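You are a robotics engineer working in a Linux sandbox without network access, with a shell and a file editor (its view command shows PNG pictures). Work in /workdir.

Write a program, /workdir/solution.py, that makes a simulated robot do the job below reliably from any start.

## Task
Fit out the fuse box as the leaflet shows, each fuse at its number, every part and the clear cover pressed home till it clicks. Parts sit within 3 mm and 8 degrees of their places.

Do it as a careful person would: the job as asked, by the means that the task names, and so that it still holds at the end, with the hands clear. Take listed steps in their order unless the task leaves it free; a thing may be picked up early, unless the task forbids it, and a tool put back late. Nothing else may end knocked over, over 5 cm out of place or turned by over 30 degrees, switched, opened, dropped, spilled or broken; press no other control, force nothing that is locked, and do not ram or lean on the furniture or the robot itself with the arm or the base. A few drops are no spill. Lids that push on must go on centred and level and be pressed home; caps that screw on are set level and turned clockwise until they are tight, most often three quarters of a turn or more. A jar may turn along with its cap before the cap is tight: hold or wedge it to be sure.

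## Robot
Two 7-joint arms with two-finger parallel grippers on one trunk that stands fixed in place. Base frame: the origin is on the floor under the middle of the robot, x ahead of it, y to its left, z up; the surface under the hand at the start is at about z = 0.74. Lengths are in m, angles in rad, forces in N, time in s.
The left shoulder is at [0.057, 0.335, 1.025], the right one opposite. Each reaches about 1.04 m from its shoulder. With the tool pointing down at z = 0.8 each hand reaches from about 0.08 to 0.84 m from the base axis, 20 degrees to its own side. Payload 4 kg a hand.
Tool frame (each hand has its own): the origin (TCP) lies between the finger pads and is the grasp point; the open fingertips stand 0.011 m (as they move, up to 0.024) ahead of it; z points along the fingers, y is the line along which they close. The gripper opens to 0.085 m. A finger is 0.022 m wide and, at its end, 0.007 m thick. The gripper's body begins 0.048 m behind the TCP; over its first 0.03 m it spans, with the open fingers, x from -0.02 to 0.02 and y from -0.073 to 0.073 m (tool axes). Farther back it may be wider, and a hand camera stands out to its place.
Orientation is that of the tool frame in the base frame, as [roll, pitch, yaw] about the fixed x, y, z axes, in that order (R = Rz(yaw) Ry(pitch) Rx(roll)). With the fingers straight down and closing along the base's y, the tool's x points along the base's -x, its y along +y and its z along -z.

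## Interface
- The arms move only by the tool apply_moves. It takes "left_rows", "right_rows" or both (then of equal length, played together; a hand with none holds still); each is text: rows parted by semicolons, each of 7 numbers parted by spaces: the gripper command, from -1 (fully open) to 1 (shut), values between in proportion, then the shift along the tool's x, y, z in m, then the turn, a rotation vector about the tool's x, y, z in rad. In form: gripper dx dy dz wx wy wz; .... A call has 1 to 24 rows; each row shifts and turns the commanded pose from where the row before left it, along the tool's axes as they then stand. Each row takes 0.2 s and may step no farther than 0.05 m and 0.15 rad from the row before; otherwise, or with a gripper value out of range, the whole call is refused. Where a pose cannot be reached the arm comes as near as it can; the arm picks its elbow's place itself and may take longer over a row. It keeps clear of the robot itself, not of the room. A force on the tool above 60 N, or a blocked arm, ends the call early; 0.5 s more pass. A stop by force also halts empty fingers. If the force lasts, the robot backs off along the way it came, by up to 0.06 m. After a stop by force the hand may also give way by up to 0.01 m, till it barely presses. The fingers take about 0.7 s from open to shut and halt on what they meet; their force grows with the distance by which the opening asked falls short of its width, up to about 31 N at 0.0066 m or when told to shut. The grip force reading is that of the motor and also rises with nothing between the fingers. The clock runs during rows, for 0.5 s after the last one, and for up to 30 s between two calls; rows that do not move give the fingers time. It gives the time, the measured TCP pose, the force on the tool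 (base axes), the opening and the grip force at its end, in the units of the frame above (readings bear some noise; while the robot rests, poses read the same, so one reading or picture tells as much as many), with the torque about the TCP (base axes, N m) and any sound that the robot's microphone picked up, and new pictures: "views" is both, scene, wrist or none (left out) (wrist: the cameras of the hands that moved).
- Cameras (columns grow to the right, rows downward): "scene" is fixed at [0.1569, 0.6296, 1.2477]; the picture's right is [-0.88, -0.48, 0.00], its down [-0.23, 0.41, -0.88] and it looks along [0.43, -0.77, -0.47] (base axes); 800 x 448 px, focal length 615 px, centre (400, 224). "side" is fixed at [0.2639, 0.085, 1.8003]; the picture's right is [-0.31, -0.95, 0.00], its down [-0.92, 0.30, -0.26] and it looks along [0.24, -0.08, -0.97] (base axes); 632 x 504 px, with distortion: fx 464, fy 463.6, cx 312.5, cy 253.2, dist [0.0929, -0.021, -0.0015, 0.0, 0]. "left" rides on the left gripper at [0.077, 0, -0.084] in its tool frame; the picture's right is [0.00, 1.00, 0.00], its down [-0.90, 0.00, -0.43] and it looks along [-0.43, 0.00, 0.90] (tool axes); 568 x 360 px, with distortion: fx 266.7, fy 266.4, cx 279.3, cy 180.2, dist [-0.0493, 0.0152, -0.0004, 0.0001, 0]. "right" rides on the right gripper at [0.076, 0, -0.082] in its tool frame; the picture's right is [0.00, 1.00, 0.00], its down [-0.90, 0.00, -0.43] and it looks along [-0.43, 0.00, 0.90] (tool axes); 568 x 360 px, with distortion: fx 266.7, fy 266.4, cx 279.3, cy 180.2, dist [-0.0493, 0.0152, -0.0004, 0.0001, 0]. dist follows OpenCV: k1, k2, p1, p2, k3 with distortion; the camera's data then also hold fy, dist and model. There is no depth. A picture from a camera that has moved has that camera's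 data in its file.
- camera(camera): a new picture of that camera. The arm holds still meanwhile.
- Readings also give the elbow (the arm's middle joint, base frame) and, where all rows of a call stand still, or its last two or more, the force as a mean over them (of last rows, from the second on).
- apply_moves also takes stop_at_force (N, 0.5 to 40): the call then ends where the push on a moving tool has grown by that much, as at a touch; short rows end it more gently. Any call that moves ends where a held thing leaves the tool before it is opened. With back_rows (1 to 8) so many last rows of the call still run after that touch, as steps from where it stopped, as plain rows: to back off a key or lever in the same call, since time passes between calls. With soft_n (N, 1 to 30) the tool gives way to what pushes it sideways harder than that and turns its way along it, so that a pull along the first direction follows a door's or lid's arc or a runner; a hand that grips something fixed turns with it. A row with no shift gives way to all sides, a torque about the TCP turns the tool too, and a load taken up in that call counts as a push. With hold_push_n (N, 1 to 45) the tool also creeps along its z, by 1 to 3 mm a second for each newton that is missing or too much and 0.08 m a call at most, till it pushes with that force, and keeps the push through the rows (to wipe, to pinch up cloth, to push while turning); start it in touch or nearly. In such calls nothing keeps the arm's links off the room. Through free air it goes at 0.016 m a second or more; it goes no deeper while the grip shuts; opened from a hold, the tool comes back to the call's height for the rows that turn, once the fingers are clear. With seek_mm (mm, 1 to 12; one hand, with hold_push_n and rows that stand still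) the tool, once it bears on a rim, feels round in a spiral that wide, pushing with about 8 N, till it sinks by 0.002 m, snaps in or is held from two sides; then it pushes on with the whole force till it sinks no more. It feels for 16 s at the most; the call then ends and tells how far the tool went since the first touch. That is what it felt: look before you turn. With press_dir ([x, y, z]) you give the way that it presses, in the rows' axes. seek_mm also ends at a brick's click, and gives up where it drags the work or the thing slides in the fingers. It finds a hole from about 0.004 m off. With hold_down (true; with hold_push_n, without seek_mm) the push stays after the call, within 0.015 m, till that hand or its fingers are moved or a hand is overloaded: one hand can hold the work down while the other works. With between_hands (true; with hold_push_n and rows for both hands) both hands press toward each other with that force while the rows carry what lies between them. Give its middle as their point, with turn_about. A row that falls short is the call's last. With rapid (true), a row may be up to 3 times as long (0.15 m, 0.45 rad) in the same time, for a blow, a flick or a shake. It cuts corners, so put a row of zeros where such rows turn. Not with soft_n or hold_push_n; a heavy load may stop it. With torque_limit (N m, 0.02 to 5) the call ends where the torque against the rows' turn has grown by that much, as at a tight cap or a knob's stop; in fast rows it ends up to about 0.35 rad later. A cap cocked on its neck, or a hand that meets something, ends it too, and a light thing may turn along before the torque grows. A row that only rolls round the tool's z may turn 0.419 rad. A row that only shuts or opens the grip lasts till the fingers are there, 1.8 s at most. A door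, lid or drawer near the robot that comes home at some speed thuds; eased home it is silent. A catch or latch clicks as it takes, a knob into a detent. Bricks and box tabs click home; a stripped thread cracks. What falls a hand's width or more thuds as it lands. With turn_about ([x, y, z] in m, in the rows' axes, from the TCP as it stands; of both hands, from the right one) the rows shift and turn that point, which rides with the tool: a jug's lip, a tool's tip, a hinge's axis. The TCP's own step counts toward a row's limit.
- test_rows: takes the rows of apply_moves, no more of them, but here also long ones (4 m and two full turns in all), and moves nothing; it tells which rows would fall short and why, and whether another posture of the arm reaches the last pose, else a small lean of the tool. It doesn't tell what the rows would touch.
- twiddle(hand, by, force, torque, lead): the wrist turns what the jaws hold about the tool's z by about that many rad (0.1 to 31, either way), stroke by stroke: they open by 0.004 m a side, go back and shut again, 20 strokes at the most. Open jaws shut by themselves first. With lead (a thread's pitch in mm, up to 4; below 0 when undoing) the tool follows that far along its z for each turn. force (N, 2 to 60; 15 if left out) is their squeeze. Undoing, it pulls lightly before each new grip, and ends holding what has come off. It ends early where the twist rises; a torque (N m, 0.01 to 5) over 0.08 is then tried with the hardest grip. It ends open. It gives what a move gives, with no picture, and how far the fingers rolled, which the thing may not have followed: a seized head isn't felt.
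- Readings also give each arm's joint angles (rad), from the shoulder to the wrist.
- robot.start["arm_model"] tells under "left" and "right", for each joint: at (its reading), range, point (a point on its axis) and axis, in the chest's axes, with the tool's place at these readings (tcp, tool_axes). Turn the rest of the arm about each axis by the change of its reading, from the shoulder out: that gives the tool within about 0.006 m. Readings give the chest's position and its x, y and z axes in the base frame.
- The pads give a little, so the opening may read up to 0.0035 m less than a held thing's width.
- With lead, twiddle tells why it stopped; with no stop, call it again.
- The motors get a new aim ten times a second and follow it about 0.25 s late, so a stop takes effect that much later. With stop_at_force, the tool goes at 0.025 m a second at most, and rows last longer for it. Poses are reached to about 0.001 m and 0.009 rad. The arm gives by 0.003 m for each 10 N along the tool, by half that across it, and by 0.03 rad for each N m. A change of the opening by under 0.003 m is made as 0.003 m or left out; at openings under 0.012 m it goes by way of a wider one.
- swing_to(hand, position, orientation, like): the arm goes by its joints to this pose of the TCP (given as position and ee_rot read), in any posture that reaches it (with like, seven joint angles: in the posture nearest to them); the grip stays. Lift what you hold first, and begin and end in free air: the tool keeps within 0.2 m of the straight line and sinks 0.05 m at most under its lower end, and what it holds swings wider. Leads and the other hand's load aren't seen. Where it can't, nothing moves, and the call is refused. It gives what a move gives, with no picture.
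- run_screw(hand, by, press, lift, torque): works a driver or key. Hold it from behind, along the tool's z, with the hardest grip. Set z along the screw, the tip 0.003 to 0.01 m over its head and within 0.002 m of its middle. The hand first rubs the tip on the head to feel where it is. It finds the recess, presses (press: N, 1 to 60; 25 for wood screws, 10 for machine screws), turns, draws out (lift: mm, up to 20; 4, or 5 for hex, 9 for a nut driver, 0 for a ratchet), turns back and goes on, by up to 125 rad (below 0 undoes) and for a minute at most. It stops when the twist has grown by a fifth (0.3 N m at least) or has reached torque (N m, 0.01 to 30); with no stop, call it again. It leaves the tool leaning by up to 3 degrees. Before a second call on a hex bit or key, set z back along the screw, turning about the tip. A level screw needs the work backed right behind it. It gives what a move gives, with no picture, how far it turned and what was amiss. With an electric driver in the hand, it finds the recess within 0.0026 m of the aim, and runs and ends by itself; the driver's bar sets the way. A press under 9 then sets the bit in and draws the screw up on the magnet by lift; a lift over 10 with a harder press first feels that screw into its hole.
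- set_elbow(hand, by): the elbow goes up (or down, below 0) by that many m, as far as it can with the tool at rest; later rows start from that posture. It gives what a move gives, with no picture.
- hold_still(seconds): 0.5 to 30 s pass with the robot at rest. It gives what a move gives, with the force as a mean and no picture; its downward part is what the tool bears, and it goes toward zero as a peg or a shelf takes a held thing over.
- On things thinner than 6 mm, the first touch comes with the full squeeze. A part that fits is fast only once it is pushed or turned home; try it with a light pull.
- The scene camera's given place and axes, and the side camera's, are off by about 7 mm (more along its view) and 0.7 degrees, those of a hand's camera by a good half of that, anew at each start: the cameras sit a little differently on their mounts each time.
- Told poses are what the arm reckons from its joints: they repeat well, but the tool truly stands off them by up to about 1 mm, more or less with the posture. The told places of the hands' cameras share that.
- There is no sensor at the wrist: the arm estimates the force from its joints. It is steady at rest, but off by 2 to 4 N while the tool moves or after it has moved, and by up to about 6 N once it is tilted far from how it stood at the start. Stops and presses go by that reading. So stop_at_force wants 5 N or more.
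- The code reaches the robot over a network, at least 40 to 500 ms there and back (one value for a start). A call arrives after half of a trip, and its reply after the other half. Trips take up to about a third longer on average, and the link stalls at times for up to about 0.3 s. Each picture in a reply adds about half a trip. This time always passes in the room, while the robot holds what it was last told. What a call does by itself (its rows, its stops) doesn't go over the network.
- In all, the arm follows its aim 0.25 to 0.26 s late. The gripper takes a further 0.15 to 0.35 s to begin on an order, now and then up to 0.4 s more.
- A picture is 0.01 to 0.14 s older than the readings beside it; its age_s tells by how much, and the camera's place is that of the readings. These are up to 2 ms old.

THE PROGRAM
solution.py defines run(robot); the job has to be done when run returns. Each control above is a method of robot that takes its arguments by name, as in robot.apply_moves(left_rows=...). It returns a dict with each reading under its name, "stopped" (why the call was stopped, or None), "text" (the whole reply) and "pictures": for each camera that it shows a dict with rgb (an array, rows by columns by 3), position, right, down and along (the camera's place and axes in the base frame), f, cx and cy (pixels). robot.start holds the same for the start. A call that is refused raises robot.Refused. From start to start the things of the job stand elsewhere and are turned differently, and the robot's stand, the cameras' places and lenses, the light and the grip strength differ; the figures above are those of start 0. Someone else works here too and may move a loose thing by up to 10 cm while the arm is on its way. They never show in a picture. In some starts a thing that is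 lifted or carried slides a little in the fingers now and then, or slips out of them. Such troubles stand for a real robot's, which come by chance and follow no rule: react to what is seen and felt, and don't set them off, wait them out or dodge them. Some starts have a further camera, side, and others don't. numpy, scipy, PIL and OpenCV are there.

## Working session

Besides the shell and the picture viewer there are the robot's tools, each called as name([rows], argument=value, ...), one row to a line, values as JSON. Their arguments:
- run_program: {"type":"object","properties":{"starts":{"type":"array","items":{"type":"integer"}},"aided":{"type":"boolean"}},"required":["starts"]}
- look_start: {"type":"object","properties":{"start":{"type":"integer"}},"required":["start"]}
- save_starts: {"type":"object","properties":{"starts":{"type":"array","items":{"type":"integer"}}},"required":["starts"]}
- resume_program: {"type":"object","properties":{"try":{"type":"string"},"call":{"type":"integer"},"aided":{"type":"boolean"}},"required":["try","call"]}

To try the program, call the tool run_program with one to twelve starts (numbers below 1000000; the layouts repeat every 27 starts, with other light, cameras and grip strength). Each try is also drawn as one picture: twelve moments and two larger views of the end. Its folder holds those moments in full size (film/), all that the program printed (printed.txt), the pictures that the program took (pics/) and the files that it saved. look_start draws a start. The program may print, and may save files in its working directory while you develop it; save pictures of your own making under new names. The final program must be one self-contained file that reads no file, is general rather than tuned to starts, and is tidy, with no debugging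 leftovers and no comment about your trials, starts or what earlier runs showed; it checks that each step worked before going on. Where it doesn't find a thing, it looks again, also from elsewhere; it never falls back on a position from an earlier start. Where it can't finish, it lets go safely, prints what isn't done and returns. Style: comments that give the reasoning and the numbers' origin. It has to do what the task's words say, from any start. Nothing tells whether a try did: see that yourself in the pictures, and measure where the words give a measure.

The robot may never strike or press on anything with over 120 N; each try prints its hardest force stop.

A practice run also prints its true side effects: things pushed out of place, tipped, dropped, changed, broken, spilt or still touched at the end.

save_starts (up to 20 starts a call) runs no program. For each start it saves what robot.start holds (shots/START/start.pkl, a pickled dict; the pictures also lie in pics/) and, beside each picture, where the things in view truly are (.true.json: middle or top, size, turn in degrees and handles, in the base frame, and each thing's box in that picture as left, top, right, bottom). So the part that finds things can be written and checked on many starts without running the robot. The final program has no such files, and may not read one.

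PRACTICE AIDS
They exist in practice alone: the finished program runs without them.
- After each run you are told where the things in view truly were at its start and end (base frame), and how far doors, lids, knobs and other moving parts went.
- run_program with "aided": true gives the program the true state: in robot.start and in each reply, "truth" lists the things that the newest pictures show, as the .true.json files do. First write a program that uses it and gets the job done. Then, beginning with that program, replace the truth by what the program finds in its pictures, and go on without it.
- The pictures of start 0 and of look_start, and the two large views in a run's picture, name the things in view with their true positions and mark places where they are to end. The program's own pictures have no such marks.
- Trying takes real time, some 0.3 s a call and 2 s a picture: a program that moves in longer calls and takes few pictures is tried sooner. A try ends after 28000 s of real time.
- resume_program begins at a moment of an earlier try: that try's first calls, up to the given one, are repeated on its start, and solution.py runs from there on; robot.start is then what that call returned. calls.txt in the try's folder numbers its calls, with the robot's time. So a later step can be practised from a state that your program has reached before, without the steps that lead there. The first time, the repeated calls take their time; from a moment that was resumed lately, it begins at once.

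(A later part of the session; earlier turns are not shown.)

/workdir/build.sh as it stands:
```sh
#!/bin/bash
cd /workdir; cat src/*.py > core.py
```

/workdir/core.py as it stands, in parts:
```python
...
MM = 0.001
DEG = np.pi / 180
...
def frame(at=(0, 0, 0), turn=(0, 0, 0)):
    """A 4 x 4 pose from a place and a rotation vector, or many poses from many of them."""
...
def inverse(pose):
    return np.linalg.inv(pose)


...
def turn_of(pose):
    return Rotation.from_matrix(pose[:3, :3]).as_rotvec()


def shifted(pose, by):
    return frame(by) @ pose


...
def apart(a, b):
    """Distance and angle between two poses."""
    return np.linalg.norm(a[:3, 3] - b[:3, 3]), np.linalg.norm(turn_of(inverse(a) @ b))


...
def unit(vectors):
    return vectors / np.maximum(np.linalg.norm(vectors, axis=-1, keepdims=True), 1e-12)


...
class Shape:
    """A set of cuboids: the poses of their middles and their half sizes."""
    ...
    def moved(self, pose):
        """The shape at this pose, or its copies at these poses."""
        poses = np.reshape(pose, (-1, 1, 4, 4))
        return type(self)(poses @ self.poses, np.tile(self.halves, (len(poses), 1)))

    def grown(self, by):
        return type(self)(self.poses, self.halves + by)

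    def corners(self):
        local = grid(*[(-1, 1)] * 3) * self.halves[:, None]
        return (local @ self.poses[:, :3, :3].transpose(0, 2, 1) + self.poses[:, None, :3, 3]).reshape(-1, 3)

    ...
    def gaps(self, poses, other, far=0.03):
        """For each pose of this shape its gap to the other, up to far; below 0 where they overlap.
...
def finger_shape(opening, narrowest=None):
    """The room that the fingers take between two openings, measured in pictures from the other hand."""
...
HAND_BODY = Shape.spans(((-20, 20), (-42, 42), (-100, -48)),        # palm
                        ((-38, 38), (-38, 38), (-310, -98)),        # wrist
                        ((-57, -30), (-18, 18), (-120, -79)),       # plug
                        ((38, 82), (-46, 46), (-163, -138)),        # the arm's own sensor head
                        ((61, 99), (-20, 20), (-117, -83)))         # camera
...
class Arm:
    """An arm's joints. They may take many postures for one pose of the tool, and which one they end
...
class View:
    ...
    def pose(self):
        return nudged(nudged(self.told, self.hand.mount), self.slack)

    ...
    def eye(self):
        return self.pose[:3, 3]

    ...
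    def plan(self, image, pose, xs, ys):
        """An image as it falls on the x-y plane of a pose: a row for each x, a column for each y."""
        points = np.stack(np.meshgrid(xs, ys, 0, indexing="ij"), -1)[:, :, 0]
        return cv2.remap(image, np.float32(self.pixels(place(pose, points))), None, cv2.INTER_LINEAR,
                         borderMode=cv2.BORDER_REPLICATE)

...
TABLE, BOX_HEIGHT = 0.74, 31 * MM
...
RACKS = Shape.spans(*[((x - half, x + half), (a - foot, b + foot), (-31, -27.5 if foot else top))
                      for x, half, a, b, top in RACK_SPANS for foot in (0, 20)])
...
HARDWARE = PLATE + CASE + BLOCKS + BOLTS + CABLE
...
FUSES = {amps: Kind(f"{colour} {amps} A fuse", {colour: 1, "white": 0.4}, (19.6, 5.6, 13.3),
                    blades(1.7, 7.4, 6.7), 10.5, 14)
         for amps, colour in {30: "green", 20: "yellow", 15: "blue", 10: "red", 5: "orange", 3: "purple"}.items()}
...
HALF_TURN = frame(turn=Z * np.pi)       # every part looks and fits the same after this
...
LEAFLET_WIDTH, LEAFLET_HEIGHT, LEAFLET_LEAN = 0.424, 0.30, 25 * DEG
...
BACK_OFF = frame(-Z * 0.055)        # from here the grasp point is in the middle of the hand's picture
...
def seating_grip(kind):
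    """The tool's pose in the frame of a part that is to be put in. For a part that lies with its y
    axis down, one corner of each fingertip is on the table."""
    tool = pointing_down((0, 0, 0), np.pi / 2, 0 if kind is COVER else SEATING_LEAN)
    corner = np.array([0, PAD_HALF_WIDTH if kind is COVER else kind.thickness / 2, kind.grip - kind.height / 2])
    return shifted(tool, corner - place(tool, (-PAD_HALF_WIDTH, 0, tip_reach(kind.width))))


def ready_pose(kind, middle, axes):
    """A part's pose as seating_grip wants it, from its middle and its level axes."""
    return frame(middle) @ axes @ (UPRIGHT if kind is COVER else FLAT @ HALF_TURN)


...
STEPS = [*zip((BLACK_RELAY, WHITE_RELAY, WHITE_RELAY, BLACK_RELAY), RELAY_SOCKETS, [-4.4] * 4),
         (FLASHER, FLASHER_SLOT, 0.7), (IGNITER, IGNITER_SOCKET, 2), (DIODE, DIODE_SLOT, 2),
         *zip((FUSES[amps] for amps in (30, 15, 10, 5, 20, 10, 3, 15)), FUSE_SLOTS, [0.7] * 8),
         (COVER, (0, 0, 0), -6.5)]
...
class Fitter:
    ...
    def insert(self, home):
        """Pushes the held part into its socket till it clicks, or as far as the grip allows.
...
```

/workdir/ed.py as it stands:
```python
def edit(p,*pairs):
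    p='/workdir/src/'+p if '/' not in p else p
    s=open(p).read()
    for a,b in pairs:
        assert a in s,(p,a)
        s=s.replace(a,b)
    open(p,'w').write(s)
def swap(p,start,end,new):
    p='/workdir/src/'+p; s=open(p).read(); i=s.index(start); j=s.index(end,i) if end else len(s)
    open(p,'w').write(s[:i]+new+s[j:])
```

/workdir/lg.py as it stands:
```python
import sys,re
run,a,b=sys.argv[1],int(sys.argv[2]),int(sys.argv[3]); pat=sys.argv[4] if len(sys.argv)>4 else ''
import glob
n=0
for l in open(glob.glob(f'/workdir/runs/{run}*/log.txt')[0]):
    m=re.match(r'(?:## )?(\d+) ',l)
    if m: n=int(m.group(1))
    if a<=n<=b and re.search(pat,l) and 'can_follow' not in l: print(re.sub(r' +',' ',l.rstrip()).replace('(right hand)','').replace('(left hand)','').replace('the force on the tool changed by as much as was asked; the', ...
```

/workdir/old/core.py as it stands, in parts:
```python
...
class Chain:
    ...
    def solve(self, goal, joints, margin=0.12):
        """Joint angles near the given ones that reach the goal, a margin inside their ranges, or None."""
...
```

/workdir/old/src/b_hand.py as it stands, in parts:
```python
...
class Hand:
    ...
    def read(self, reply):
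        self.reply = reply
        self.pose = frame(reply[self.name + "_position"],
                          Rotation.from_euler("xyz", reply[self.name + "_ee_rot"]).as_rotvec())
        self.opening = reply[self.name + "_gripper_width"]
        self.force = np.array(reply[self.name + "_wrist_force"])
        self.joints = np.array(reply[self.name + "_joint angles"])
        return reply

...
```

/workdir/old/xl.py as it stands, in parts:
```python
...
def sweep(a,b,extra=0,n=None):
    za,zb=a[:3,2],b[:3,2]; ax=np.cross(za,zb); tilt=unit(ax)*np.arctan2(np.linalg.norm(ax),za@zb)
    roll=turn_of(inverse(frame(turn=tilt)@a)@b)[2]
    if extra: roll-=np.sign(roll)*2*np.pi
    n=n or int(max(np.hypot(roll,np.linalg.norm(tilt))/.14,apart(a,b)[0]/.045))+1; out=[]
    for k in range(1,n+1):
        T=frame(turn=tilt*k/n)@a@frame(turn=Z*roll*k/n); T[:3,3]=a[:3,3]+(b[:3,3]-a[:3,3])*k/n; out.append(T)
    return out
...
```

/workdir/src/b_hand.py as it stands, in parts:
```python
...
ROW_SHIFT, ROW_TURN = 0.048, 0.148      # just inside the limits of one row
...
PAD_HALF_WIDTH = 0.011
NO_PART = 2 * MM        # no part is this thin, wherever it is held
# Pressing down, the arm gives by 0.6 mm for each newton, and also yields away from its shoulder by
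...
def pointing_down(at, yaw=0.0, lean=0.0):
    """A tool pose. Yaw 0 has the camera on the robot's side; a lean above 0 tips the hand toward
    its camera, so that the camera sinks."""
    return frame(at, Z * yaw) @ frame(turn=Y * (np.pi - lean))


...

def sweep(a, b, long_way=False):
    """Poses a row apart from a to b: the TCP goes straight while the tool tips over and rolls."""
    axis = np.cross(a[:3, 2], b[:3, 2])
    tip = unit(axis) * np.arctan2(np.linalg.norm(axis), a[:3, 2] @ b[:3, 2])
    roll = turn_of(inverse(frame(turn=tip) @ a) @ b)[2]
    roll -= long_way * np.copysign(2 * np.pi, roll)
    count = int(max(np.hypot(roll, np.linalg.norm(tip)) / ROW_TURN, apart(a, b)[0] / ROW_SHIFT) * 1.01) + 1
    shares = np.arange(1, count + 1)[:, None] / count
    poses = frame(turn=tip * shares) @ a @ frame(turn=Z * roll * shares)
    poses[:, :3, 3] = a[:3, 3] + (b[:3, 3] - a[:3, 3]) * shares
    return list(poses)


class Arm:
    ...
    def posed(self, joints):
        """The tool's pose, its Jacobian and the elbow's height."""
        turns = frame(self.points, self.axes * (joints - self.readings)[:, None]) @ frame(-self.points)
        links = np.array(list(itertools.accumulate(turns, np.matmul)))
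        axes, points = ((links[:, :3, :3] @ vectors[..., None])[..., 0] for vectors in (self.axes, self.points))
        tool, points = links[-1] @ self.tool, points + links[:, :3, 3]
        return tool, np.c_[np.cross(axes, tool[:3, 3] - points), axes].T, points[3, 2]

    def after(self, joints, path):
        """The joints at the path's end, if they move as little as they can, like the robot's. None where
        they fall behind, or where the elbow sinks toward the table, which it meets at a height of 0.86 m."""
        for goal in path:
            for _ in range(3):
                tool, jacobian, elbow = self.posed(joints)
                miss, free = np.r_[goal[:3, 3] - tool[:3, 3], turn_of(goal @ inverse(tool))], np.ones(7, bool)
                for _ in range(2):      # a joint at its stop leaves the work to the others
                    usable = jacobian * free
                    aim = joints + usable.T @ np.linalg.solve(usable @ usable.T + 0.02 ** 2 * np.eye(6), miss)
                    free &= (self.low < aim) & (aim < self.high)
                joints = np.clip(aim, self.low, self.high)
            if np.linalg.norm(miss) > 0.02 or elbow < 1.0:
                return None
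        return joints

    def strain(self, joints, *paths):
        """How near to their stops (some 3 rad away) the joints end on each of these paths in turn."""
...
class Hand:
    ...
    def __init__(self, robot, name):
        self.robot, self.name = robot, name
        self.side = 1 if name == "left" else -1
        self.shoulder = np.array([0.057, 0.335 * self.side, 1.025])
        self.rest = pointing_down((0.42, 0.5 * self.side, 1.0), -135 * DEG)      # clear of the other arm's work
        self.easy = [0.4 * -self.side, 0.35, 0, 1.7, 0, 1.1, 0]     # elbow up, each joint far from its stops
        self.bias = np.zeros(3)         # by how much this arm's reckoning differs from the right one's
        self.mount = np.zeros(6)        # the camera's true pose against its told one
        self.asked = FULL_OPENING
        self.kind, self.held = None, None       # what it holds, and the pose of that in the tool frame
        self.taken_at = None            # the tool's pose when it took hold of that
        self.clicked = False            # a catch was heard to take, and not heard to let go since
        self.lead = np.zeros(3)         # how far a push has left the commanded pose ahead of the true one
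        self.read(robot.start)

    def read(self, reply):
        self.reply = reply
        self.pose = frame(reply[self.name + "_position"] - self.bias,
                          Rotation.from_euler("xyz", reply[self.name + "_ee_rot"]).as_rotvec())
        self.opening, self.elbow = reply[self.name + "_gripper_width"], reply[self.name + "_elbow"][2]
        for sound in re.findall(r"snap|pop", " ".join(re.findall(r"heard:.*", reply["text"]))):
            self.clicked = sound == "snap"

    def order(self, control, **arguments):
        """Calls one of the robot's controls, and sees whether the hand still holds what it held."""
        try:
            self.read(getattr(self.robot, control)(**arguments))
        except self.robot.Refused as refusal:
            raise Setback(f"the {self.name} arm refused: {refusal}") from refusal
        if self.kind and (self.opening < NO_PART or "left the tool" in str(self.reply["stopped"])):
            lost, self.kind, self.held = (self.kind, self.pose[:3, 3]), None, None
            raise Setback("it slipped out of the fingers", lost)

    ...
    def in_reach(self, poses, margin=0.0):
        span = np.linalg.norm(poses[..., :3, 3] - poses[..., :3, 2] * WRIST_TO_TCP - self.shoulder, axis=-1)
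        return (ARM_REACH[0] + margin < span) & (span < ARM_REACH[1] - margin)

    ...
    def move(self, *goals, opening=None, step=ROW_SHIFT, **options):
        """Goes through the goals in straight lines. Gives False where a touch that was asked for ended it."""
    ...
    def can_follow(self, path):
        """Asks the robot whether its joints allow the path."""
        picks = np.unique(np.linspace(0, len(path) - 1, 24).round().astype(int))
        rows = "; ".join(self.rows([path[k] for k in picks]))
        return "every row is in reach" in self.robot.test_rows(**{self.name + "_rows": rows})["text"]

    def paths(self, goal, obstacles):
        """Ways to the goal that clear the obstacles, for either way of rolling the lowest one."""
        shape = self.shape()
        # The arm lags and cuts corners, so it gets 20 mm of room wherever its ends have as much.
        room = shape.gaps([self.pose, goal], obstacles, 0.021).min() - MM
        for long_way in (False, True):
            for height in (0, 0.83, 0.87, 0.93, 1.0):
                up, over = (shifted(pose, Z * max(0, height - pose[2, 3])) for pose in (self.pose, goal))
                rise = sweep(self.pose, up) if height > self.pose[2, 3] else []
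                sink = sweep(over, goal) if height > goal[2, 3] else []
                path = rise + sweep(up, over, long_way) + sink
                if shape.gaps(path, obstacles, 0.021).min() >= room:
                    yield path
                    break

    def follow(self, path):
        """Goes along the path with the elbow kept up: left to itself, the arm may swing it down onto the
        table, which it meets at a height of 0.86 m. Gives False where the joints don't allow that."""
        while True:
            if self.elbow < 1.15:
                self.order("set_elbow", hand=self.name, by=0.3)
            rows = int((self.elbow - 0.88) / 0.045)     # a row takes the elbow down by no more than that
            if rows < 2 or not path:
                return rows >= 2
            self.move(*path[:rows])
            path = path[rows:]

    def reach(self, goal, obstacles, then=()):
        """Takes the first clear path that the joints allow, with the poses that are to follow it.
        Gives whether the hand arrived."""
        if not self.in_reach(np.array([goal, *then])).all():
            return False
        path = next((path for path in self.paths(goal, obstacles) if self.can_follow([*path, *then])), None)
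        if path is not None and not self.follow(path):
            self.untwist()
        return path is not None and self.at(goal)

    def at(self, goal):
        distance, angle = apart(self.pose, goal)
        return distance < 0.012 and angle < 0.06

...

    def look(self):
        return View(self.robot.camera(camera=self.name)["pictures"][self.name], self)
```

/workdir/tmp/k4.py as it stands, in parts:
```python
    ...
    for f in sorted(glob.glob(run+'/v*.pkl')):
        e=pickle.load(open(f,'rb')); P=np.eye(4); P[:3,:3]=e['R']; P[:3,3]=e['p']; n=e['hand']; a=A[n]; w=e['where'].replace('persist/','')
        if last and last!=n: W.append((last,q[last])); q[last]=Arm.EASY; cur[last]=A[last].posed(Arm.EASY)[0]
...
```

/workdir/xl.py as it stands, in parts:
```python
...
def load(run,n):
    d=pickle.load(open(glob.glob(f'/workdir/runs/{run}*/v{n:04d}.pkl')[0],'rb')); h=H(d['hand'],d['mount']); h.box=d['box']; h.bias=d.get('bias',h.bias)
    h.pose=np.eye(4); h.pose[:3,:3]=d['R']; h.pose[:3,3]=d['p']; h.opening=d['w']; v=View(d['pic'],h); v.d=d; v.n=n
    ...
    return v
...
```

```bash
cd /workdir && python lg.py 034_start58 338 356 | sed 's/persist\///' | cut -c1-150; echo; python lg.py 034_start63 940 950 | sed 's/persist\///'| cut -c1-150; echo;  python lg.py 034_start77 596 606 | sed 's/persist\///'| cut -c1-150; ls runs/034_start58 | head -20 | tr '\n' ' '; sed -n 345,348p runs/034_start58/calls.txt | cut -c1-300
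```

```text
339 560s fetch/lay_down/first_reached r 22 [377.1 62.7 794.1] w22.5 F [ 0. -0. -0.] [ 0.6 0.8 -0.4 1.6 0.4 0.8 -2.8]
340 561s fetch/lay_down r 1 [376.4 62.9 769.5] w22.5 F [-0. -1. 0.]
341 562s fetch/lay_down/touch_down r 6 6 [377. 62.5 766.3] w22.5 F [-1. -0. 1.] in row 4 : TOUCH
342 564s fetch/lay_down/touch_down r 4 6 [377. 62.7 766.3] w22.5 F [-1. -0. 1.] in row 3 : TOUCH
343 565s fetch/lay_down/touch_down r 4 6 [377.1 62.9 766.3] w22.5 F [-1. -0. 1.] in row 3 : TOUCH
344 566s fetch/lay_down/let_go r 1 [377.1 62.9 766.3] w30.3 F [-1. -0. 0.]
345 567s fetch/lay_down/let_go/rise r 3 [377.1 61.5 821.8] w30.3 F [ 0. -0. -1.]
346 fetch/lay_down look
 new black relay [376.9 62.8 747. ] flat head -0 cant 0 q 0.84 cr 0
348 574s pick/appr r 23 [376.1 -5.8 788.2] w34.5 F [-1. -0. 1.] [-0.7 2. -1.6 2.2 -1.3 -0.8 -3.1]
349 575s pick/approach r 1 [377.3 -5.2 788.4] w34.5 F [-1. -0. 1.]
350 pick/approach look
 track True black relay [377.2 63.6 747. ] flat head 0 cant 0 q 0.84 cr 0 moved [ 0.4 0.9 -0. ] 0.2
 chosen axis 0 off 0 lean 60 tilt -0 open 34 tiplow 740.0 aside -2 at [377.3 42.8 761.2]
351 576s pick r 2 [378.5 18.1 776.5] w34.5 F [-0. -1. 1.] in row 2 : the arm was blocked (upper arm on something outside); the c
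## 351 t=576 cpu=99 real=941 black relay: the right arm stopped: stopped in row 2 : the arm was blocked (upper arm on something outside); the commande
352 578s rise r 2 [386.2 12.1 784.1] w34.5 F [-1. -1. 0.] in row 2 : the arm was blocked (upper arm on something outside); the c
## 352 t=578 cpu=99 real=943 black relay: the right arm stopped: stopped in row 2 : the arm was blocked (upper arm on something outside); the commande
353 579s rise r 2 [394.1 5. 791.2] w34.5 F [-1. -1. 0.] in row 2 : the arm was blocked (upper arm on something outside); the c
## 353 t=579 cpu=99 real=944 black relay: the right arm stopped: stopped in row 2 : the arm was blocked (upper arm on something outside); the commande
354 580s rise r 2 [400.5 -0.2 796.8] w34.5 F [-1. -0. -1.] in row 2 : the arm was blocked (upper arm on something outside); the c
## 354 t=580 cpu=99 real=945 black relay: the right arm stopped: stopped in row 2 : the arm was blocked (upper arm on something outside); the commande
355 581s rise r 2 [406.8 -6.1 802.6] w34.5 F [-1. -1. 0.] in row 2 : the arm was blocked (upper arm on something outside); the c
## 355 t=581 cpu=99 real=947 black relay: the right arm stopped: stopped in row 2 : the arm was blocked (upper arm on something outside); the commande
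356 582s rise r 2 [413.3 -12.3 809.8] w34.5 F [-1. -1. 0.] in row 2 : the arm was blocked (upper arm on something outside); the c
## 356 t=582 cpu=99 real=948 black relay: the right arm stopped: stopped in row 2 : the arm was blocked (upper arm on something outside); the commande

940 1428s pick/take r 1 [397.2 -16.7 761.4] w19.7 F [-0. 0. 1.]
941 1430s pick/take/draw_up r 1 14 [397. -16.9 773.3] w19.7 F [ 0. 0. -0.]
942 1430s pick/take/draw_up/rise r 2 [396.8 -17. 806.1] w19.7 F [-2. 0. -2.]
944 1441s insert/first_reached r 22 [437.3 -41.5 835.7] w19.7 F [ 1. -2. 4.] foot [-109. -55.4 38.4] [-0.3 1.7 -1.9 2. 1.6 1.4 3.1]
945 insert look
947 1443s insert/first_reached r 3 [457.4 -40.5 834.3] w19.7 F [ 0. 2. -1.] foot [-87.8 -54.8 36.7] in row 3 : the arm was blocked; the commanded pose
## 947 t=1443 cpu=125 real=2240 blue 15 A fuse: the right arm stopped: stopped in row 3 : the arm was blocked; the commanded pose is now the measured 
949 1448s lay_down/first_reached r 22 [396.5 13.6 791.3] w19.7 F [-0. 1. 1.] [-0.6 1.9 -1.5 2.2 1.8 0.7 0. ]
950 1449s lay_down r 1 [396.3 12.9 766.8] w19.7 F [-0. 0. 0.]

596 913s pick/approach r 1 [377. -23.4 788.5] w31.7 F [-2. -0. 3.]
597 pick/approach look
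 track True blue 15 A fuse [376. 42.7 742.7] flat head 1 cant 0 q 0.86 cr 0 moved [-0.1 -0.9 0. ] 0.7
 chosen axis 0 off 0 lean 60 tilt -0 open 32 tiplow 740.3 aside -7 at [376.3 23.3 761.6]
598 915s pick r 2 [376.3 22.9 767.6] w31.7 F [-2. -0. 2.]
599 917s pick/touch_down r 6 6 [376.5 23.1 761.4] w31.7 F [-2. -0. 2.] in row 6 : TOUCH
600 918s pick/take r 1 [376.4 23.1 761.8] w19.5 F [-2. 0. 3.]
601 920s pick/take/draw_up r 1 14 [376.8 22.9 774.2] w19.5 F [-2. -1. 1.]
602 921s pick/take/draw_up/rise r 2 [377.3 21.3 797.1] w19.5 F [-2. 0. 2.] in row 2 : the arm was blocked; the commanded pose is now the measured
## 602 t=921 cpu=95 real=1420 blue 15 A fuse: the right arm stopped: stopped in row 2 : the arm was blocked; the commanded pose is now the measured on
603 922s draw_up r 1 14 [386.7 14.3 805.5] w19.5 F [-2. -0. 3.] in row 1 : the arm was blocked (upper arm on something outside); the c
604 924s draw_up r 13 20 [395.6 4.7 837.2] w19.5 F [-3. -0. 3.] in row 7 : the arm was blocked (upper arm on something outside); the c
605 925s draw_up/rise r 2 [395.6 4.7 837.2] w19.5 F [-3. -0. 3.]
calls.txt film film.png log.txt pics printed.txt solution.py v0010.pkl v0013.pkl v0016.pkl v0019.pkl v0022.pkl v0025.pkl v0028.pkl v0031.pkl v0037.pkl v0040.pkl v0043.pkl v0046.pkl v0049.pkl 345 567.4 s apply_moves
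346 567.4 s camera
347 568.8 s test_rows
348 574.0 s apply_moves
```

```bash
cd /workdir && cat > tmp/k5.py <<'E'
import sys; sys.path.insert(0,'/workdir')
from xl import *
d=pickle.load(open('/workdir/runs/036_start0/ik.pkl','rb')); a=Arm(d['model']['right'],d['chest']); R=a.posed(a.EASY)[0]
B=np.array([pickle.load(open(sorted(glob.glob(r+'/v*.pkl'))[-1],'rb'))['box'][:3,3] for r in glob.glob('/workdir/runs/03[45]_*')]); print(np.sort(B[:,0]),np.sort(B[:,1]))
k=FUSES[10]
for h in(0,20,35,50):
  for x in(.38,.42,.46):
    s=''
    for y in(-.1,0,.1,.2):
        axes=frame((x,y,.743),Z*h*DEG); G=axes@ready_pose(k,(0,0,0),np.eye(4))@seating_grip(k)
        L=pointing_down((x,y,.82),-90*DEG+h*DEG+np.pi,0)
        q0=min((q for q in(a.after(a.EASY,sweep(R,L,w)) for w in(0,1)) if q is not None),key=lambda q:q[6])
        q=a.after(q0,sweep(L,G@BACK_OFF)+[G])
        s+='| --- '.ljust(32) if q is None else f'| el {a.posed(q)[2]:.2f} q5 {q[4]:4.1f} q6 {q[5]:4.1f} q7 {q[6]:4.1f} '[:32].ljust(32)
    print(h,x,s)
print(q0)
E
python tmp/k5.py
```

```text
[0.55 0.55 0.55 0.55 0.55 0.55 0.55 0.55 0.55 0.55 0.55 0.55 0.55 0.55 0.55 0.55 0.6  0.6  0.6  0.6  0.6  0.6  0.6  0.6 ] [-0.12 -0.12 -0.07 -0.07 -0.07 -0.07 -0.07 -0.02 -0.02 -0.02 -0.02 -0.02 -0.02  0.03  0.03  0.03  0.03  0.03  0.03  0.03  0.03  0.08  0.08  0.13]
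0 0.38 | el 1.23 q5 -1.5 q6  1.1 q7 -3.| el 1.16 q5 -1.8 q6  0.4 q7 -2.| ---                           | el 1.20 q5 -2.2 q6  0.6 q7 -2.
0 0.42 | ---                           | ---                           | el 1.16 q5 -1.9 q6  0.4 q7 -2.| el 1.18 q5 -2.1 q6  0.5 q7 -3.
0 0.46 | ---                           | ---                           | ---                           | el 1.12 q5 -1.9 q6  0.2 q7 -3.
20 0.38 | ---                           | ---                           | ---                           | ---                           
20 0.42 | ---                           | ---                           | ---                           | ---                           
20 0.46 | ---                           | ---                           | ---                           | ---                           
35 0.38 | ---                           | ---                           | ---                           | ---                           
35 0.42 | ---                           | ---                           | ---                           | ---                           
35 0.46 | el 1.01 q5  0.4 q6  1.2 q7  1.| ---                           | ---                           | ---                           
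50 0.38 | el 1.00 q5  0.5 q6  1.3 q7  1.| ---                           | ---                           | ---                           
50 0.42 | el 1.01 q5  0.4 q6  1.4 q7  1.| ---                           | ---                           | ---                           
50 0.46 | el 1.02 q5  0.4 q6  1.5 q7  2.| el 1.01 q5  0.4 q6  1.5 q7  1.| el 1.00 q5  0.3 q6  1.5 q7  1.| ---                           
[ 0.89  1.06 -0.08  0.84  0.08  1.24 -1.66]
```

```bash
cd /workdir && sed -i 's/for h in(0,20,35,50)/for h in(-10,-20,-30,-45)/; s/\[:32\].ljust(32)/.ljust(34)/; s/.| --- .\.ljust(32)/"| ---".ljust(34)/' tmp/k5.py && python tmp/k5.py | tail -13
```

```text
-10 0.38 | ---                             | el 1.20 q5  1.0 q6 -1.0 q7  0.5 | el 1.22 q5  0.8 q6 -1.1 q7  0.2 | el 1.23 q5  0.7 q6 -1.1 q7 -0.1 
-10 0.42 | el 1.08 q5  1.4 q6 -0.0 q7  0.5 | el 1.19 q5  1.1 q6 -0.7 q7  0.5 | el 1.22 q5  0.9 q6 -0.9 q7  0.2 | el 1.23 q5  0.8 q6 -0.9 q7  0.0 
-10 0.46 | el 1.03 q5  1.1 q6  0.2 q7  0.7 | el 1.15 q5  1.1 q6 -0.4 q7  0.5 | el 1.20 q5  1.0 q6 -0.7 q7  0.3 | el 1.21 q5  0.8 q6 -0.7 q7  0.1 
-20 0.38 | el 1.12 q5  0.8 q6 -0.6 q7  1.1 | el 1.07 q5  0.3 q6 -0.9 q7  1.3 | el 1.21 q5  0.6 q6 -1.5 q7 -0.0 | el 1.21 q5  0.4 q6 -1.3 q7 -0.4 
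-20 0.42 | el 1.18 q5  1.1 q6 -0.8 q7  0.6 | el 1.21 q5  0.9 q6 -1.2 q7  0.4 | el 1.22 q5  0.6 q6 -1.3 q7  0.0 | el 1.22 q5  0.5 q6 -1.2 q7 -0.3 
-20 0.46 | el 1.16 q5  1.1 q6 -0.5 q7  0.6 | el 1.21 q5  0.9 q6 -1.0 q7  0.4 | el 1.23 q5  0.7 q6 -1.1 q7  0.1 | el 1.23 q5  0.6 q6 -1.0 q7 -0.2 
-30 0.38 | ---                             | ---                             | ---                             | el 1.15 q5  0.2 q6 -1.2 q7 -0.8 
-30 0.42 | ---                             | ---                             | el 1.19 q5  0.4 q6 -1.5 q7 -0.3 | el 1.18 q5  0.3 q6 -1.2 q7 -0.6 
-30 0.46 | el 1.20 q5  0.9 q6 -1.1 q7  0.5 | el 1.21 q5  0.7 q6 -1.4 q7  0.2 | el 1.21 q5  0.4 q6 -1.3 q7 -0.2 | el 1.20 q5  0.3 q6 -1.1 q7 -0.5 
-45 0.38 | ---                             | ---                             | ---                             | el 1.15 q5 -0.1 q6 -0.9 q7 -0.9 
-45 0.42 | ---                             | ---                             | el 1.18 q5 -0.1 q6 -1.3 q7 -0.6 | el 1.19 q5 -0.1 q6 -0.9 q7 -0.6 
-45 0.46 | ---                             | ---                             | el 1.13 q5  0.1 q6 -1.3 q7 -0.9 | el 1.16 q5  0.0 q6 -0.9 q7 -0.8 
[ 1.11  1.09  0.55  0.86 -0.5   1.3  -3.05]
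```

```bash
cd /workdir && cat > tmp/k6.py <<'E'
import sys; sys.path.insert(0,'/workdir')
from xl import *
d=pickle.load(open('/workdir/runs/036_start0/ik.pkl','rb')); a=Arm(d['model']['right'],d['chest']); R=a.posed(a.EASY)[0]
k=FUSES[10]
def f(q): return '---'.ljust(22) if q is None else f'{a.posed(q)[2]:.2f} {q[4]:4.1f} {q[5]:4.1f} {q[6]:4.1f}'.ljust(22)
for h in(-15,-25):
  for x,y in((.40,0),(.42,.1),(.44,0),(.44,.18)):
        axes=frame((x,y,.743),Z*h*DEG); G=axes@ready_pose(k,(0,0,0),np.eye(4))@seating_grip(k)
        L=pointing_down((x,y,.82),90*DEG+h*DEG,0)
        q0=min((q for q in(a.after(a.EASY,sweep(R,L,w)) for w in(0,1)) if q is not None),key=lambda q:q[6])
        q=a.after(q0,sweep(L,G@BACK_OFF)+[G]); s=f(q)
        for bx,by,sx in((.55,-.25,0),(.6,-.1,.07),(.55,.18,0)):
            S=pointing_down((bx-.11,by,.835),np.pi/2,30*DEG); O=shifted(S,X*(.11+sx)); P=pointing_down((bx+sx,by,.83),np.pi/2,0)
            q2=q if q is None else a.after(q,sweep(shifted(G,Z*.045),S)+sweep(S,O)); q3=q2 if q2 is None else a.after(q2,sweep(O,P))
            s+='|'+f(q2)+f(q3)[5:]
        print(h,x,y,'\t',s)
E
python tmp/k6.py
```

```text
-15 0.4 0 	 1.21  0.9 -1.1  0.4   |---                                    |1.17  0.6  1.0 -2.1    0.8  1.4 -2.3   |1.26 -0.3  0.7 -2.0   -0.0  1.5 -2.4   
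-15 0.42 0.1 	 1.23  0.8 -1.1  0.2   |---                                    |---                                    |1.26 -0.1  0.7 -2.1    0.1  1.5 -2.4   
-15 0.44 0 	 1.20  1.0 -0.8  0.4   |1.24  0.4  0.9 -1.9    0.6  1.0 -2.3   |1.22  0.2  1.0 -1.8    0.4  1.3 -2.1   |1.27 -0.4  0.7 -1.9   -0.1  1.5 -2.3   
-15 0.44 0.18 	 1.23  0.7 -1.0 -0.0   |---                                    |1.16  0.6  1.1 -2.1    0.8  1.4 -2.3   |1.26 -0.1  0.7 -2.1    0.1  1.5 -2.4   
-25 0.4 0 	 ---                   |---                                    |---                                    |---                                    
-25 0.42 0.1 	 1.21  0.5 -1.4 -0.1   |---                                    |---                                    |1.24  0.2  0.7 -2.3    0.4  1.5 -2.5   
-25 0.44 0 	 1.21  0.8 -1.3  0.3   |---                                    |---                                    |1.26 -0.2  0.7 -2.1    0.0  1.5 -2.4   
-25 0.44 0.18 	 1.22  0.4 -1.2 -0.3   |---                                    |---                                    |1.23  0.3  0.7 -2.4    0.4  1.5 -2.5   
```

```bash
cd /workdir && sed -i 's/elbow < 1.0:/elbow < 1.08:/' src/b_hand.py && ./build.sh && cat > tmp/k7.py <<'E'
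import sys; sys.path.insert(0,'/workdir')
from xl import *
d=pickle.load(open('/workdir/runs/036_start0/ik.pkl','rb')); a=Arm(d['model']['right'],d['chest']); R=a.posed(a.EASY)[0]
k=FUSES[10]
def f(q): return '---'.ljust(20) if q is None else f'{a.posed(q)[2]:.2f} {q[4]:4.1f} {q[5]:4.1f} {q[6]:4.1f}'.ljust(20)
def vert(P,z):
    ax=np.cross(P[:3,2],-Z); V=frame(turn=unit(ax)*np.arccos(-P[2,2]))@P; V[:3,3]=P[:3,3]; V[2,3]=max(z,P[2,3]); return V
def ways(A,B):
    VA,VB=vert(A,.84),vert(B,.84)
    for w in(0,1):
        yield sweep(A,B,w)
        yield sweep(A,VA)+sweep(VA,VB,w)+sweep(VB,B)
def best(q,A,B,then):
    if q is None: return None,'-'
    c=[(a.strain(q,p,then)+len(p)/50,i,p) for i,p in enumerate(ways(A,B))]; s,i,p=min(c,key=lambda c:c[:2])
    return (a.after(q,p+then),i) if np.isfinite(s) else (None,'-')
for h in(0,-8,-15,-22):
  for x,y in((.37,0),(.37,.15),(.41,-.08),(.41,.1),(.44,0),(.44,.18),(.48,.08)):
        axes=frame((x,y,.743),Z*h*DEG); G=axes@ready_pose(k,(0,0,0),np.eye(4))@seating_grip(k)
        q,i=best(a.EASY,R,G@BACK_OFF,[G]); s=f(q)+str(i)
        for bx,by,sx in((.55,-.25,0),(.6,-.1,.07),(.55,.18,0)):
            S=pointing_down((bx-.11,by,.835),np.pi/2,30*DEG); O=shifted(S,X*(.11+sx))
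            q2,i=best(q,shifted(G,Z*.045),S,sweep(S,O)); s+=' | '+f(q2)+str(i)
        print(h,x,y,'\t',s)
E
python tmp/k7.py
```

```text
0 0.37 0 	 1.08  0.6 -0.2  1.2 1 | 1.33 -0.5  0.9 -1.1 0 | 1.26 -0.6  1.0 -1.4 0 | 1.27 -0.8  0.8 -1.7 0
0 0.37 0.15 	 1.15  0.7 -0.5  0.7 1 | 1.33 -0.4  0.8 -1.2 0 | 1.26 -0.4  1.0 -1.5 0 | 1.27 -0.7  0.8 -1.7 0
0 0.41 -0.08 	 1.10 -0.4  0.2  2.3 0 | 1.33 -0.8  1.0 -0.9 0 | 1.26 -0.8  1.1 -1.3 0 | 1.27 -0.9  0.9 -1.6 0
0 0.41 0.1 	 1.10  0.6 -0.2  1.0 1 | 1.33 -0.5  0.9 -1.1 0 | 1.26 -0.5  1.0 -1.4 0 | 1.27 -0.8  0.8 -1.7 0
0 0.44 0 	 1.08 -0.3  0.1  2.1 0 | 1.33 -0.8  1.0 -0.9 0 | 1.26 -0.8  1.1 -1.3 0 | 1.27 -0.9  0.9 -1.6 0
0 0.44 0.18 	 1.09  0.6 -0.1  0.9 1 | 1.33 -0.5  0.9 -1.1 0 | 1.26 -0.5  1.0 -1.4 0 | 1.27 -0.8  0.8 -1.7 0
0 0.48 0.08 	 ---                 - | ---                 - | ---                 - | ---                 -
-8 0.37 0 	 1.13  0.7 -0.5  1.0 1 | 1.33 -0.4  0.8 -1.2 0 | 1.26 -0.5  1.0 -1.4 0 | 1.27 -0.8  0.8 -1.7 0
-8 0.37 0.15 	 1.20  0.7 -0.9  0.5 1 | 1.31 -0.1  0.8 -1.4 0 | 1.25 -0.2  1.0 -1.6 0 | 1.27 -0.6  0.8 -1.8 0
-8 0.41 -0.08 	 1.23 -1.7  1.1 -2.9 2 | 1.33 -0.7  1.0 -0.9 2 | 1.26 -0.8  1.1 -1.3 2 | 1.27 -0.9  0.9 -1.7 2
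-8 0.41 0.1 	 1.16  0.7 -0.6  0.7 1 | 1.32 -0.3  0.8 -1.2 0 | 1.26 -0.4  1.0 -1.5 0 | 1.27 -0.7  0.8 -1.7 0
-8 0.44 0 	 1.09  0.6 -0.2  1.1 1 | 1.33 -0.5  0.9 -1.1 0 | 1.26 -0.6  1.0 -1.4 0 | 1.27 -0.8  0.9 -1.7 0
-8 0.44 0.18 	 1.16  0.7 -0.5  0.6 1 | 1.32 -0.3  0.8 -1.2 0 | 1.26 -0.4  1.0 -1.5 0 | 1.27 -0.7  0.8 -1.7 0
-8 0.48 0.08 	 1.09  0.6 -0.2  1.0 1 | 1.33 -0.5  0.9 -1.1 0 | 1.26 -0.6  1.0 -1.4 0 | 1.27 -0.8  0.8 -1.7 0
-15 0.37 0 	 1.13  0.6 -0.8  1.0 1 | 1.33 -0.4  0.8 -1.2 0 | 1.26 -0.5  1.0 -1.4 0 | 1.27 -0.9  0.9 -1.7 0
-15 0.37 0.15 	 1.22  0.5 -1.1  0.2 1 | 1.33 -0.5  0.9 -1.1 1 | 1.23  0.1  1.0 -1.8 0 | 1.27 -0.4  0.7 -1.9 0
-15 0.41 -0.08 	 1.09  0.6 -0.3  1.2 1 | 1.33 -0.5  0.9 -1.1 0 | 1.26 -0.6  1.0 -1.4 0 | 1.27 -0.9  0.9 -1.7 0
-15 0.41 0.1 	 1.20  0.6 -0.9  0.5 1 | 1.31 -0.1  0.8 -1.4 0 | 1.25 -0.3  1.0 -1.6 0 | 1.27 -0.7  0.8 -1.8 0
-15 0.44 0 	 1.13  0.7 -0.5  0.9 1 | 1.33 -0.4  0.9 -1.2 0 | 1.26 -0.5  1.0 -1.4 0 | 1.27 -0.8  0.8 -1.7 0
-15 0.44 0.18 	 1.21  0.6 -0.8  0.3 1 | 1.31 -0.1  0.8 -1.4 0 | 1.25 -0.2  1.0 -1.6 0 | 1.27 -0.6  0.8 -1.8 0
-15 0.48 0.08 	 1.15  0.6 -0.5  0.7 1 | 1.33 -0.4  0.8 -1.2 0 | 1.26 -0.5  1.0 -1.4 0 | 1.27 -0.8  0.8 -1.7 0
-22 0.37 0 	 ---                 - | ---                 - | ---                 - | ---                 -
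-22 0.37 0.15 	 1.22  0.4 -1.3 -0.0 1 | 1.33 -0.4  0.8 -1.2 1 | 1.26 -0.3  1.0 -1.6 1 | 1.26 -0.2  0.7 -2.1 0
-22 0.41 -0.08 	 1.12  0.7 -0.7  1.1 1 | 1.33 -0.4  0.9 -1.2 0 | 1.26 -0.5  1.0 -1.4 0 | 1.27 -0.9  0.9 -1.7 0
-22 0.41 0.1 	 1.22  0.5 -1.2  0.3 1 | 1.33 -0.5  0.9 -1.1 1 | 1.23  0.1  1.0 -1.8 0 | 1.27 -0.5  0.7 -1.9 0
-22 0.44 0 	 1.17  0.7 -0.9  0.7 1 | 1.32 -0.3  0.8 -1.3 0 | 1.26 -0.4  1.0 -1.5 0 | 1.27 -0.8  0.8 -1.7 0
-22 0.44 0.18 	 1.23  0.4 -1.0  0.1 1 | 1.33 -0.5  0.9 -1.1 1 | 1.23  0.1  1.0 -1.8 0 | 1.27 -0.4  0.7 -1.9 0
-22 0.48 0.08 	 1.20  0.6 -0.8  0.5 1 | 1.32 -0.2  0.8 -1.3 0 | 1.26 -0.3  1.0 -1.5 0 | 1.27 -0.7  0.8 -1.7 0
```

```bash
cd /workdir && cat > tmp/k8.py <<'E'
import sys; sys.path.insert(0,'/workdir')
from xl import *
import re
d=pickle.load(open('/workdir/runs/036_start0/ik.pkl','rb')); A={n[0]:Arm(d['model'][n],d['chest']) for n in('left','right')}
Q=[]
for f in sorted(glob.glob('/workdir/runs/03[45]_*/log.txt')):
    for l in open(f):
        m=re.search(r' ([lr]) \d+ \[.*\[([^\]]*)\]( el \S+)?$',l.rstrip())
        if m and len(m.group(2).split())==7: Q.append((m.group(1),np.array(m.group(2).split(),float)))
print(len(Q)); rng=np.random.default_rng(0); S=finger_shape(.085)+HAND_BODY; res=[]
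leaf=Shape(frame((.725,0,TABLE))@frame(turn=Y*LEAFLET_LEAN)@frame((.11,0,.15)),(.11,.35,.15))
import core
for i in rng.choice(len(Q),500):
    n,q=Q[i]; a=A[n]; T=a.posed(q)[0]; U=shifted(T,(-.05,0,max(0,.97-T[2,3])))
    for g in sweep(T,U):
        for _ in range(4):
            t,J,_=a.posed(q); q=np.clip(q+J.T@np.linalg.solve(J@J.T+4e-4*np.eye(6),np.r_[g[:3,3]-t[:3,3],turn_of(g@inverse(t))]),a.low,a.high)
    P=[a.posed(j) for j in np.linspace(q,a.EASY,20)]; Ts=np.array([p[0] for p in P])
    res.append((S.moved(Ts).corners()[:,2].min(),S.gaps(Ts,leaf,.1).min(),min(p[2] for p in P),Ts[:,0,3].min(),(Ts[:,1,3]*(1 if n=='l' else -1)).min()-min(0,T[1,3]*(1 if n=='l' else -1)),*q))
res=np.array(res); print(np.percentile(res[:,:5],[0,1,5,50],axis=0))
for k in(0,1,3,4): print(res[res[:,k].argsort()[:3]])
E
python tmp/k8.py
```

```text
8857
[[ 0.8  -0.    0.82  0.15 -0.19]
 [ 0.83  0.04  0.84  0.27 -0.17]
 [ 0.85  0.07  1.23  0.31 -0.07]
 [ 0.95  0.1   1.38  0.39  0.05]]
[[ 0.8   0.1   1.25  0.34  0.01 -0.68  1.01 -1.48  2.31  0.79  0.12  0.39]
 [ 0.81  0.1   1.25  0.32  0.02 -0.7   1.02 -1.58  2.29  0.72  0.3   0.6 ]
 [ 0.81  0.1   1.24  0.37  0.07 -0.86  1.05 -1.49  2.22  0.26  0.36  1.19]]
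[[ 0.91 -0.    1.21  0.43  0.2   1.11  1.11  1.52  1.27  2.52 -1.32 -1.03]
 [ 0.93  0.02  1.18  0.39 -0.    1.42  1.18  1.85  1.37  1.92 -2.04 -3.05]
 [ 0.93  0.03  1.18  0.36 -0.    1.5   1.19  1.87  1.43  2.   -2.04 -3.05]]
[[ 0.95  0.1   1.43  0.15  0.03  0.17 -0.06 -0.75  2.25 -0.52  0.76  0.87]
 [ 0.96  0.1   1.43  0.19  0.    0.92  0.25 -0.41  1.86  0.16  0.98  0.21]
 [ 0.95  0.1   1.43  0.21  0.    1.27  0.15  0.13  1.98 -0.01  0.87 -1.11]]
[[ 0.84  0.1   0.83  0.33 -0.19  0.16  2.05 -3.02  2.45 -1.36 -2.04 -3.05]
 [ 0.84  0.1   0.84  0.31 -0.18  0.16  2.03 -3.01  2.53 -1.37 -2.04 -3.05]
 [ 0.84  0.1   0.85  0.29 -0.17  0.13  2.   -2.97  2.53 -1.48 -2.01 -3.05]]
```

```bash
cd /workdir && grep -n "chest" runs/036_start0/solution.py | cut -c1-200; cat > /tmp/e3.py <<'E'
import sys; sys.path.insert(0,'/workdir')
from ed import *
edit('b_hand.py',
('''NO_PART = 2 * MM ''','''LOW_ELBOW = 1.08        # left to itself, the arm may swing its elbow down onto the table, which it meets at 0.86 m
NO_PART = 2 * MM '''),
('''    def after(self, joints, path):
        """The joints at the path's end, if they move as little as they can, like the robot's. None where
        they fall behind, or where the elbow sinks toward the table, which it meets at a height of 0.86 m."""
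''','''    def after(self, joints, path, lowest=LOW_ELBOW):
        """The joints at the path's end, if they move as little as they can, like the robot's.
        None where they fall behind or the elbow sinks too low."""
'''),
('elbow < 1.08:','elbow < lowest:'),
('''        self.rest = pointing_down((0.42, 0.5 * self.side, 1.0), -135 * DEG)      # clear of the other arm's work
        self.easy = [0.4 * -self.side, 0.35, 0, 1.7, 0, 1.1, 0]     # elbow up, each joint far from its stops
''','''        self.arm = Arm(robot.start["arm_model"][name], robot.start["chest position"])
        self.rest = self.arm.posed(Arm.EASY)[0]     # clear of the other arm's work
'''),
('''        self.opening, self.elbow = reply[self.name + "_gripper_width"], reply[self.name + "_elbow"][2]
''','''        self.opening, self.elbow = reply[self.name + "_gripper_width"], reply[self.name + "_elbow"][2]
        self.joints = np.array(reply[self.name + "_joint angles"])
'''),
('''            self.clicked = sound == "snap"
''','''            self.clicked = sound == "snap"
            self.pops += [self.pose[:3, 3]] * (sound == "pop")
'''),
('''        self.lead = np.zeros(3)         # how''','''        self.pops = []                  # where it was when a catch was heard to let go
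        self.lead = np.zeros(3)         # how'''),
('(self.kind, self.pose[:3, 3]), None, None','(self.kind, (self.pose @ self.held)[:3, 3]), None, None'),
('''def sweep(a, b, long_way=False):
    """Poses a row apart from a to b: the TCP goes straight while the tool tips over and rolls."""
    axis = np.cross(a[:3, 2], b[:3, 2])
    tip = unit(axis) * np.arctan2(np.linalg.norm(axis), a[:3, 2] @ b[:3, 2])
''','''def tipping(pose, way):
    """The least turn that brings the tool to point this way."""
    axis = np.cross(pose[:3, 2], way)
    return unit(axis) * np.arctan2(np.linalg.norm(axis), pose[:3, 2] @ way)


def raised(pose, height, upright):
    """The pose lifted to that height, if it is lower, and if asked tipped to point straight down."""
    middle = pose[:3, 3]
    return frame(np.maximum(middle, (-9, -9, height)), tipping(pose, -Z) * upright) @ shifted(pose, -middle)


def sweep(a, b, long_way=False):
    """Poses a row apart from a to b: the TCP goes straight while the tool tips over and rolls."""
    tip = tipping(a, b[:3, 2])
'''),
('''    count = int(max(np.hypot(roll, np.linalg.norm(tip)) / ROW_TURN, apart(a, b)[0] / ROW_SHIFT) * 1.01) + 1
''','''    count = int(max(np.hypot(roll, np.linalg.norm(tip)) / ROW_TURN, apart(a, b)[0] / ROW_SHIFT) * 1.01 + 0.999)
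'''),
)
swap('b_hand.py','    def paths(self','    def look(self)','''    def paths(self, goal, obstacles):
        """Ways to the goal that clear the obstacles, each as low as it can be. The tool may roll either way
        round, and may stand upright in between, which leads the wrist back out of a backward bend."""
        shape = self.shape()
        # The arm lags and cuts corners, so it gets 20 mm of room wherever its ends have as much.
        room = shape.gaps([self.pose, goal], obstacles, 0.021).min() - MM
        leaning = max(self.pose[2, 2], goal[2, 2]) > -np.cos(35 * DEG)
        for upright, long_way in itertools.product({False, leaning}, (False, True)):
            for height in (0, 0.84, 0.88, 0.93, 1.0)[int(upright):]:
                up, over = (raised(pose, height, upright) for pose in (self.pose, goal))
                path = sweep(self.pose, up) + sweep(up, over, long_way) + sweep(over, goal) or [goal]
                if shape.gaps(path, obstacles, 0.021).min() >= room:
                    yield path
                    break

    def reach(self, goal, obstacles, then=()):
        """Takes the easiest clear path that the joints allow, with the poses that are to follow it.
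        Gives whether the hand arrived."""
        if not self.in_reach(np.array([goal, *then])).all():
            return False
        if self.elbow < LOW_ELBOW:
            self.untwist()
        plans = [(self.arm.strain(self.joints, path, then) + len(path) / 50, path)
                 for path in self.paths(goal, obstacles)]
        for cost, path in sorted(plans, key=lambda plan: plan[0]):
            if cost < np.inf and self.can_follow([*path, *then]):
                # The robot may move its joints otherwise than foreseen, so the rest is played through anew.
                while path and self.arm.after(self.joints, path, LOW_ELBOW - 0.08) is not None:
                    self.move(*path[:16])
                    path = path[16:]
                return self.at(goal)
        return False

    def at(self, goal):
        distance, angle = apart(self.pose, goal)
        return distance < 0.012 and angle < 0.06

    def untwist(self):
        """Swings to its resting place in the easy posture, from a height that clears all on the table.
        The robot refuses swings that stray far from the straight line, so it goes in stages."""
        if not self.at(self.rest):
            self.move(shifted(self.pose, (-0.05, 0, max(0, 1.0 - self.pose[2, 3]))))
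        stages = int(np.abs(self.joints - Arm.EASY).max() / 1.2) + 1
        for joints in np.linspace(self.joints, Arm.EASY, stages + 1)[1:]:
            tool = self.arm.posed(joints)[0]
            self.order("swing_to", hand=self.name, position=tool[:3, 3].tolist(), like=joints.tolist(),
                       orientation=Rotation.from_matrix(tool[:3, :3]).as_euler("xyz").tolist())

    def park(self, obstacles):
        """Goes to its resting place, and untwists the arm where that has wound itself up."""
        there = self.at(self.rest) or self.reach(self.rest, obstacles)
        if not there or np.abs(self.joints - Arm.EASY).max() > 0.5:
            self.untwist()

''')
edit('b_hand.py',('self.joints = np.array(reply','self.joints = np.array(reply'))
E
python /tmp/e3.py && sed -i 's/        self.last = joints//' src/b_hand.py && ./build.sh && cat > tmp/g2.py <<'E'
import sys; sys.path.insert(0,'/workdir')
from xl import *
seated=Shape()
for kind,socket,foot in STEPS:
    home=frame(np.array(socket)*MM+Z*(foot*MM+kind.height/2)); tools=sorted((p@seating_grip(kind) for p in(home,home@HALF_TURN)),key=lambda t:t[:2,0].sum())
    a=(finger_shape(kind.width)+HAND_BODY.grown(4*MM)).gaps(tools,HARDWARE+RACKS); b=(finger_shape(kind.width,kind.width-6*MM)+HAND_BODY.grown(4*MM)).gaps(tools,seated) if len(seated.poses) else a*0
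    print(kind.name,a*1e3,b*1e3); seated=seated+kind.body.moved(home)
E
python tmp/g2.py
```

```text
29:    pickle.dump(dict(data=data,model=robot.start['arm_model'],chest=robot.start['chest position'],axes=robot.start['chest axes']),open('ik.pkl','wb'))
black relay [2.6 2.6] [0. 0.]
white relay [2.6 2.6] [20.9   4.27]
white relay [2.6 2.6] [20.9   4.27]
black relay [2.6 2.6] [20.9   4.27]
flasher [9.7 9.7] [20.32 14.9 ]
igniter [11. 11.] [25.46 10.5 ]
diode [5.32 5.32] [-7.48 11.  ]
green 30 A fuse [0.2  4.12] [13.2  21.11]
blue 15 A fuse [0.2 0.2] [10.33 -3.  ]
red 10 A fuse [0.2 0.2] [ 9.61 -3.  ]
orange 5 A fuse [0.2 0.2] [ 1.2 -3. ]
yellow 20 A fuse [0.2 0.2] [ 1.2 -3. ]
red 10 A fuse [0.2 0.2] [ 7.84 -3.  ]
purple 3 A fuse [0.2 0.2] [10.2 -3. ]
blue 15 A fuse [4.12 0.2 ] [ 5.31 -3.  ]
cover [8.5 8.5] [2.7 2.7]
```

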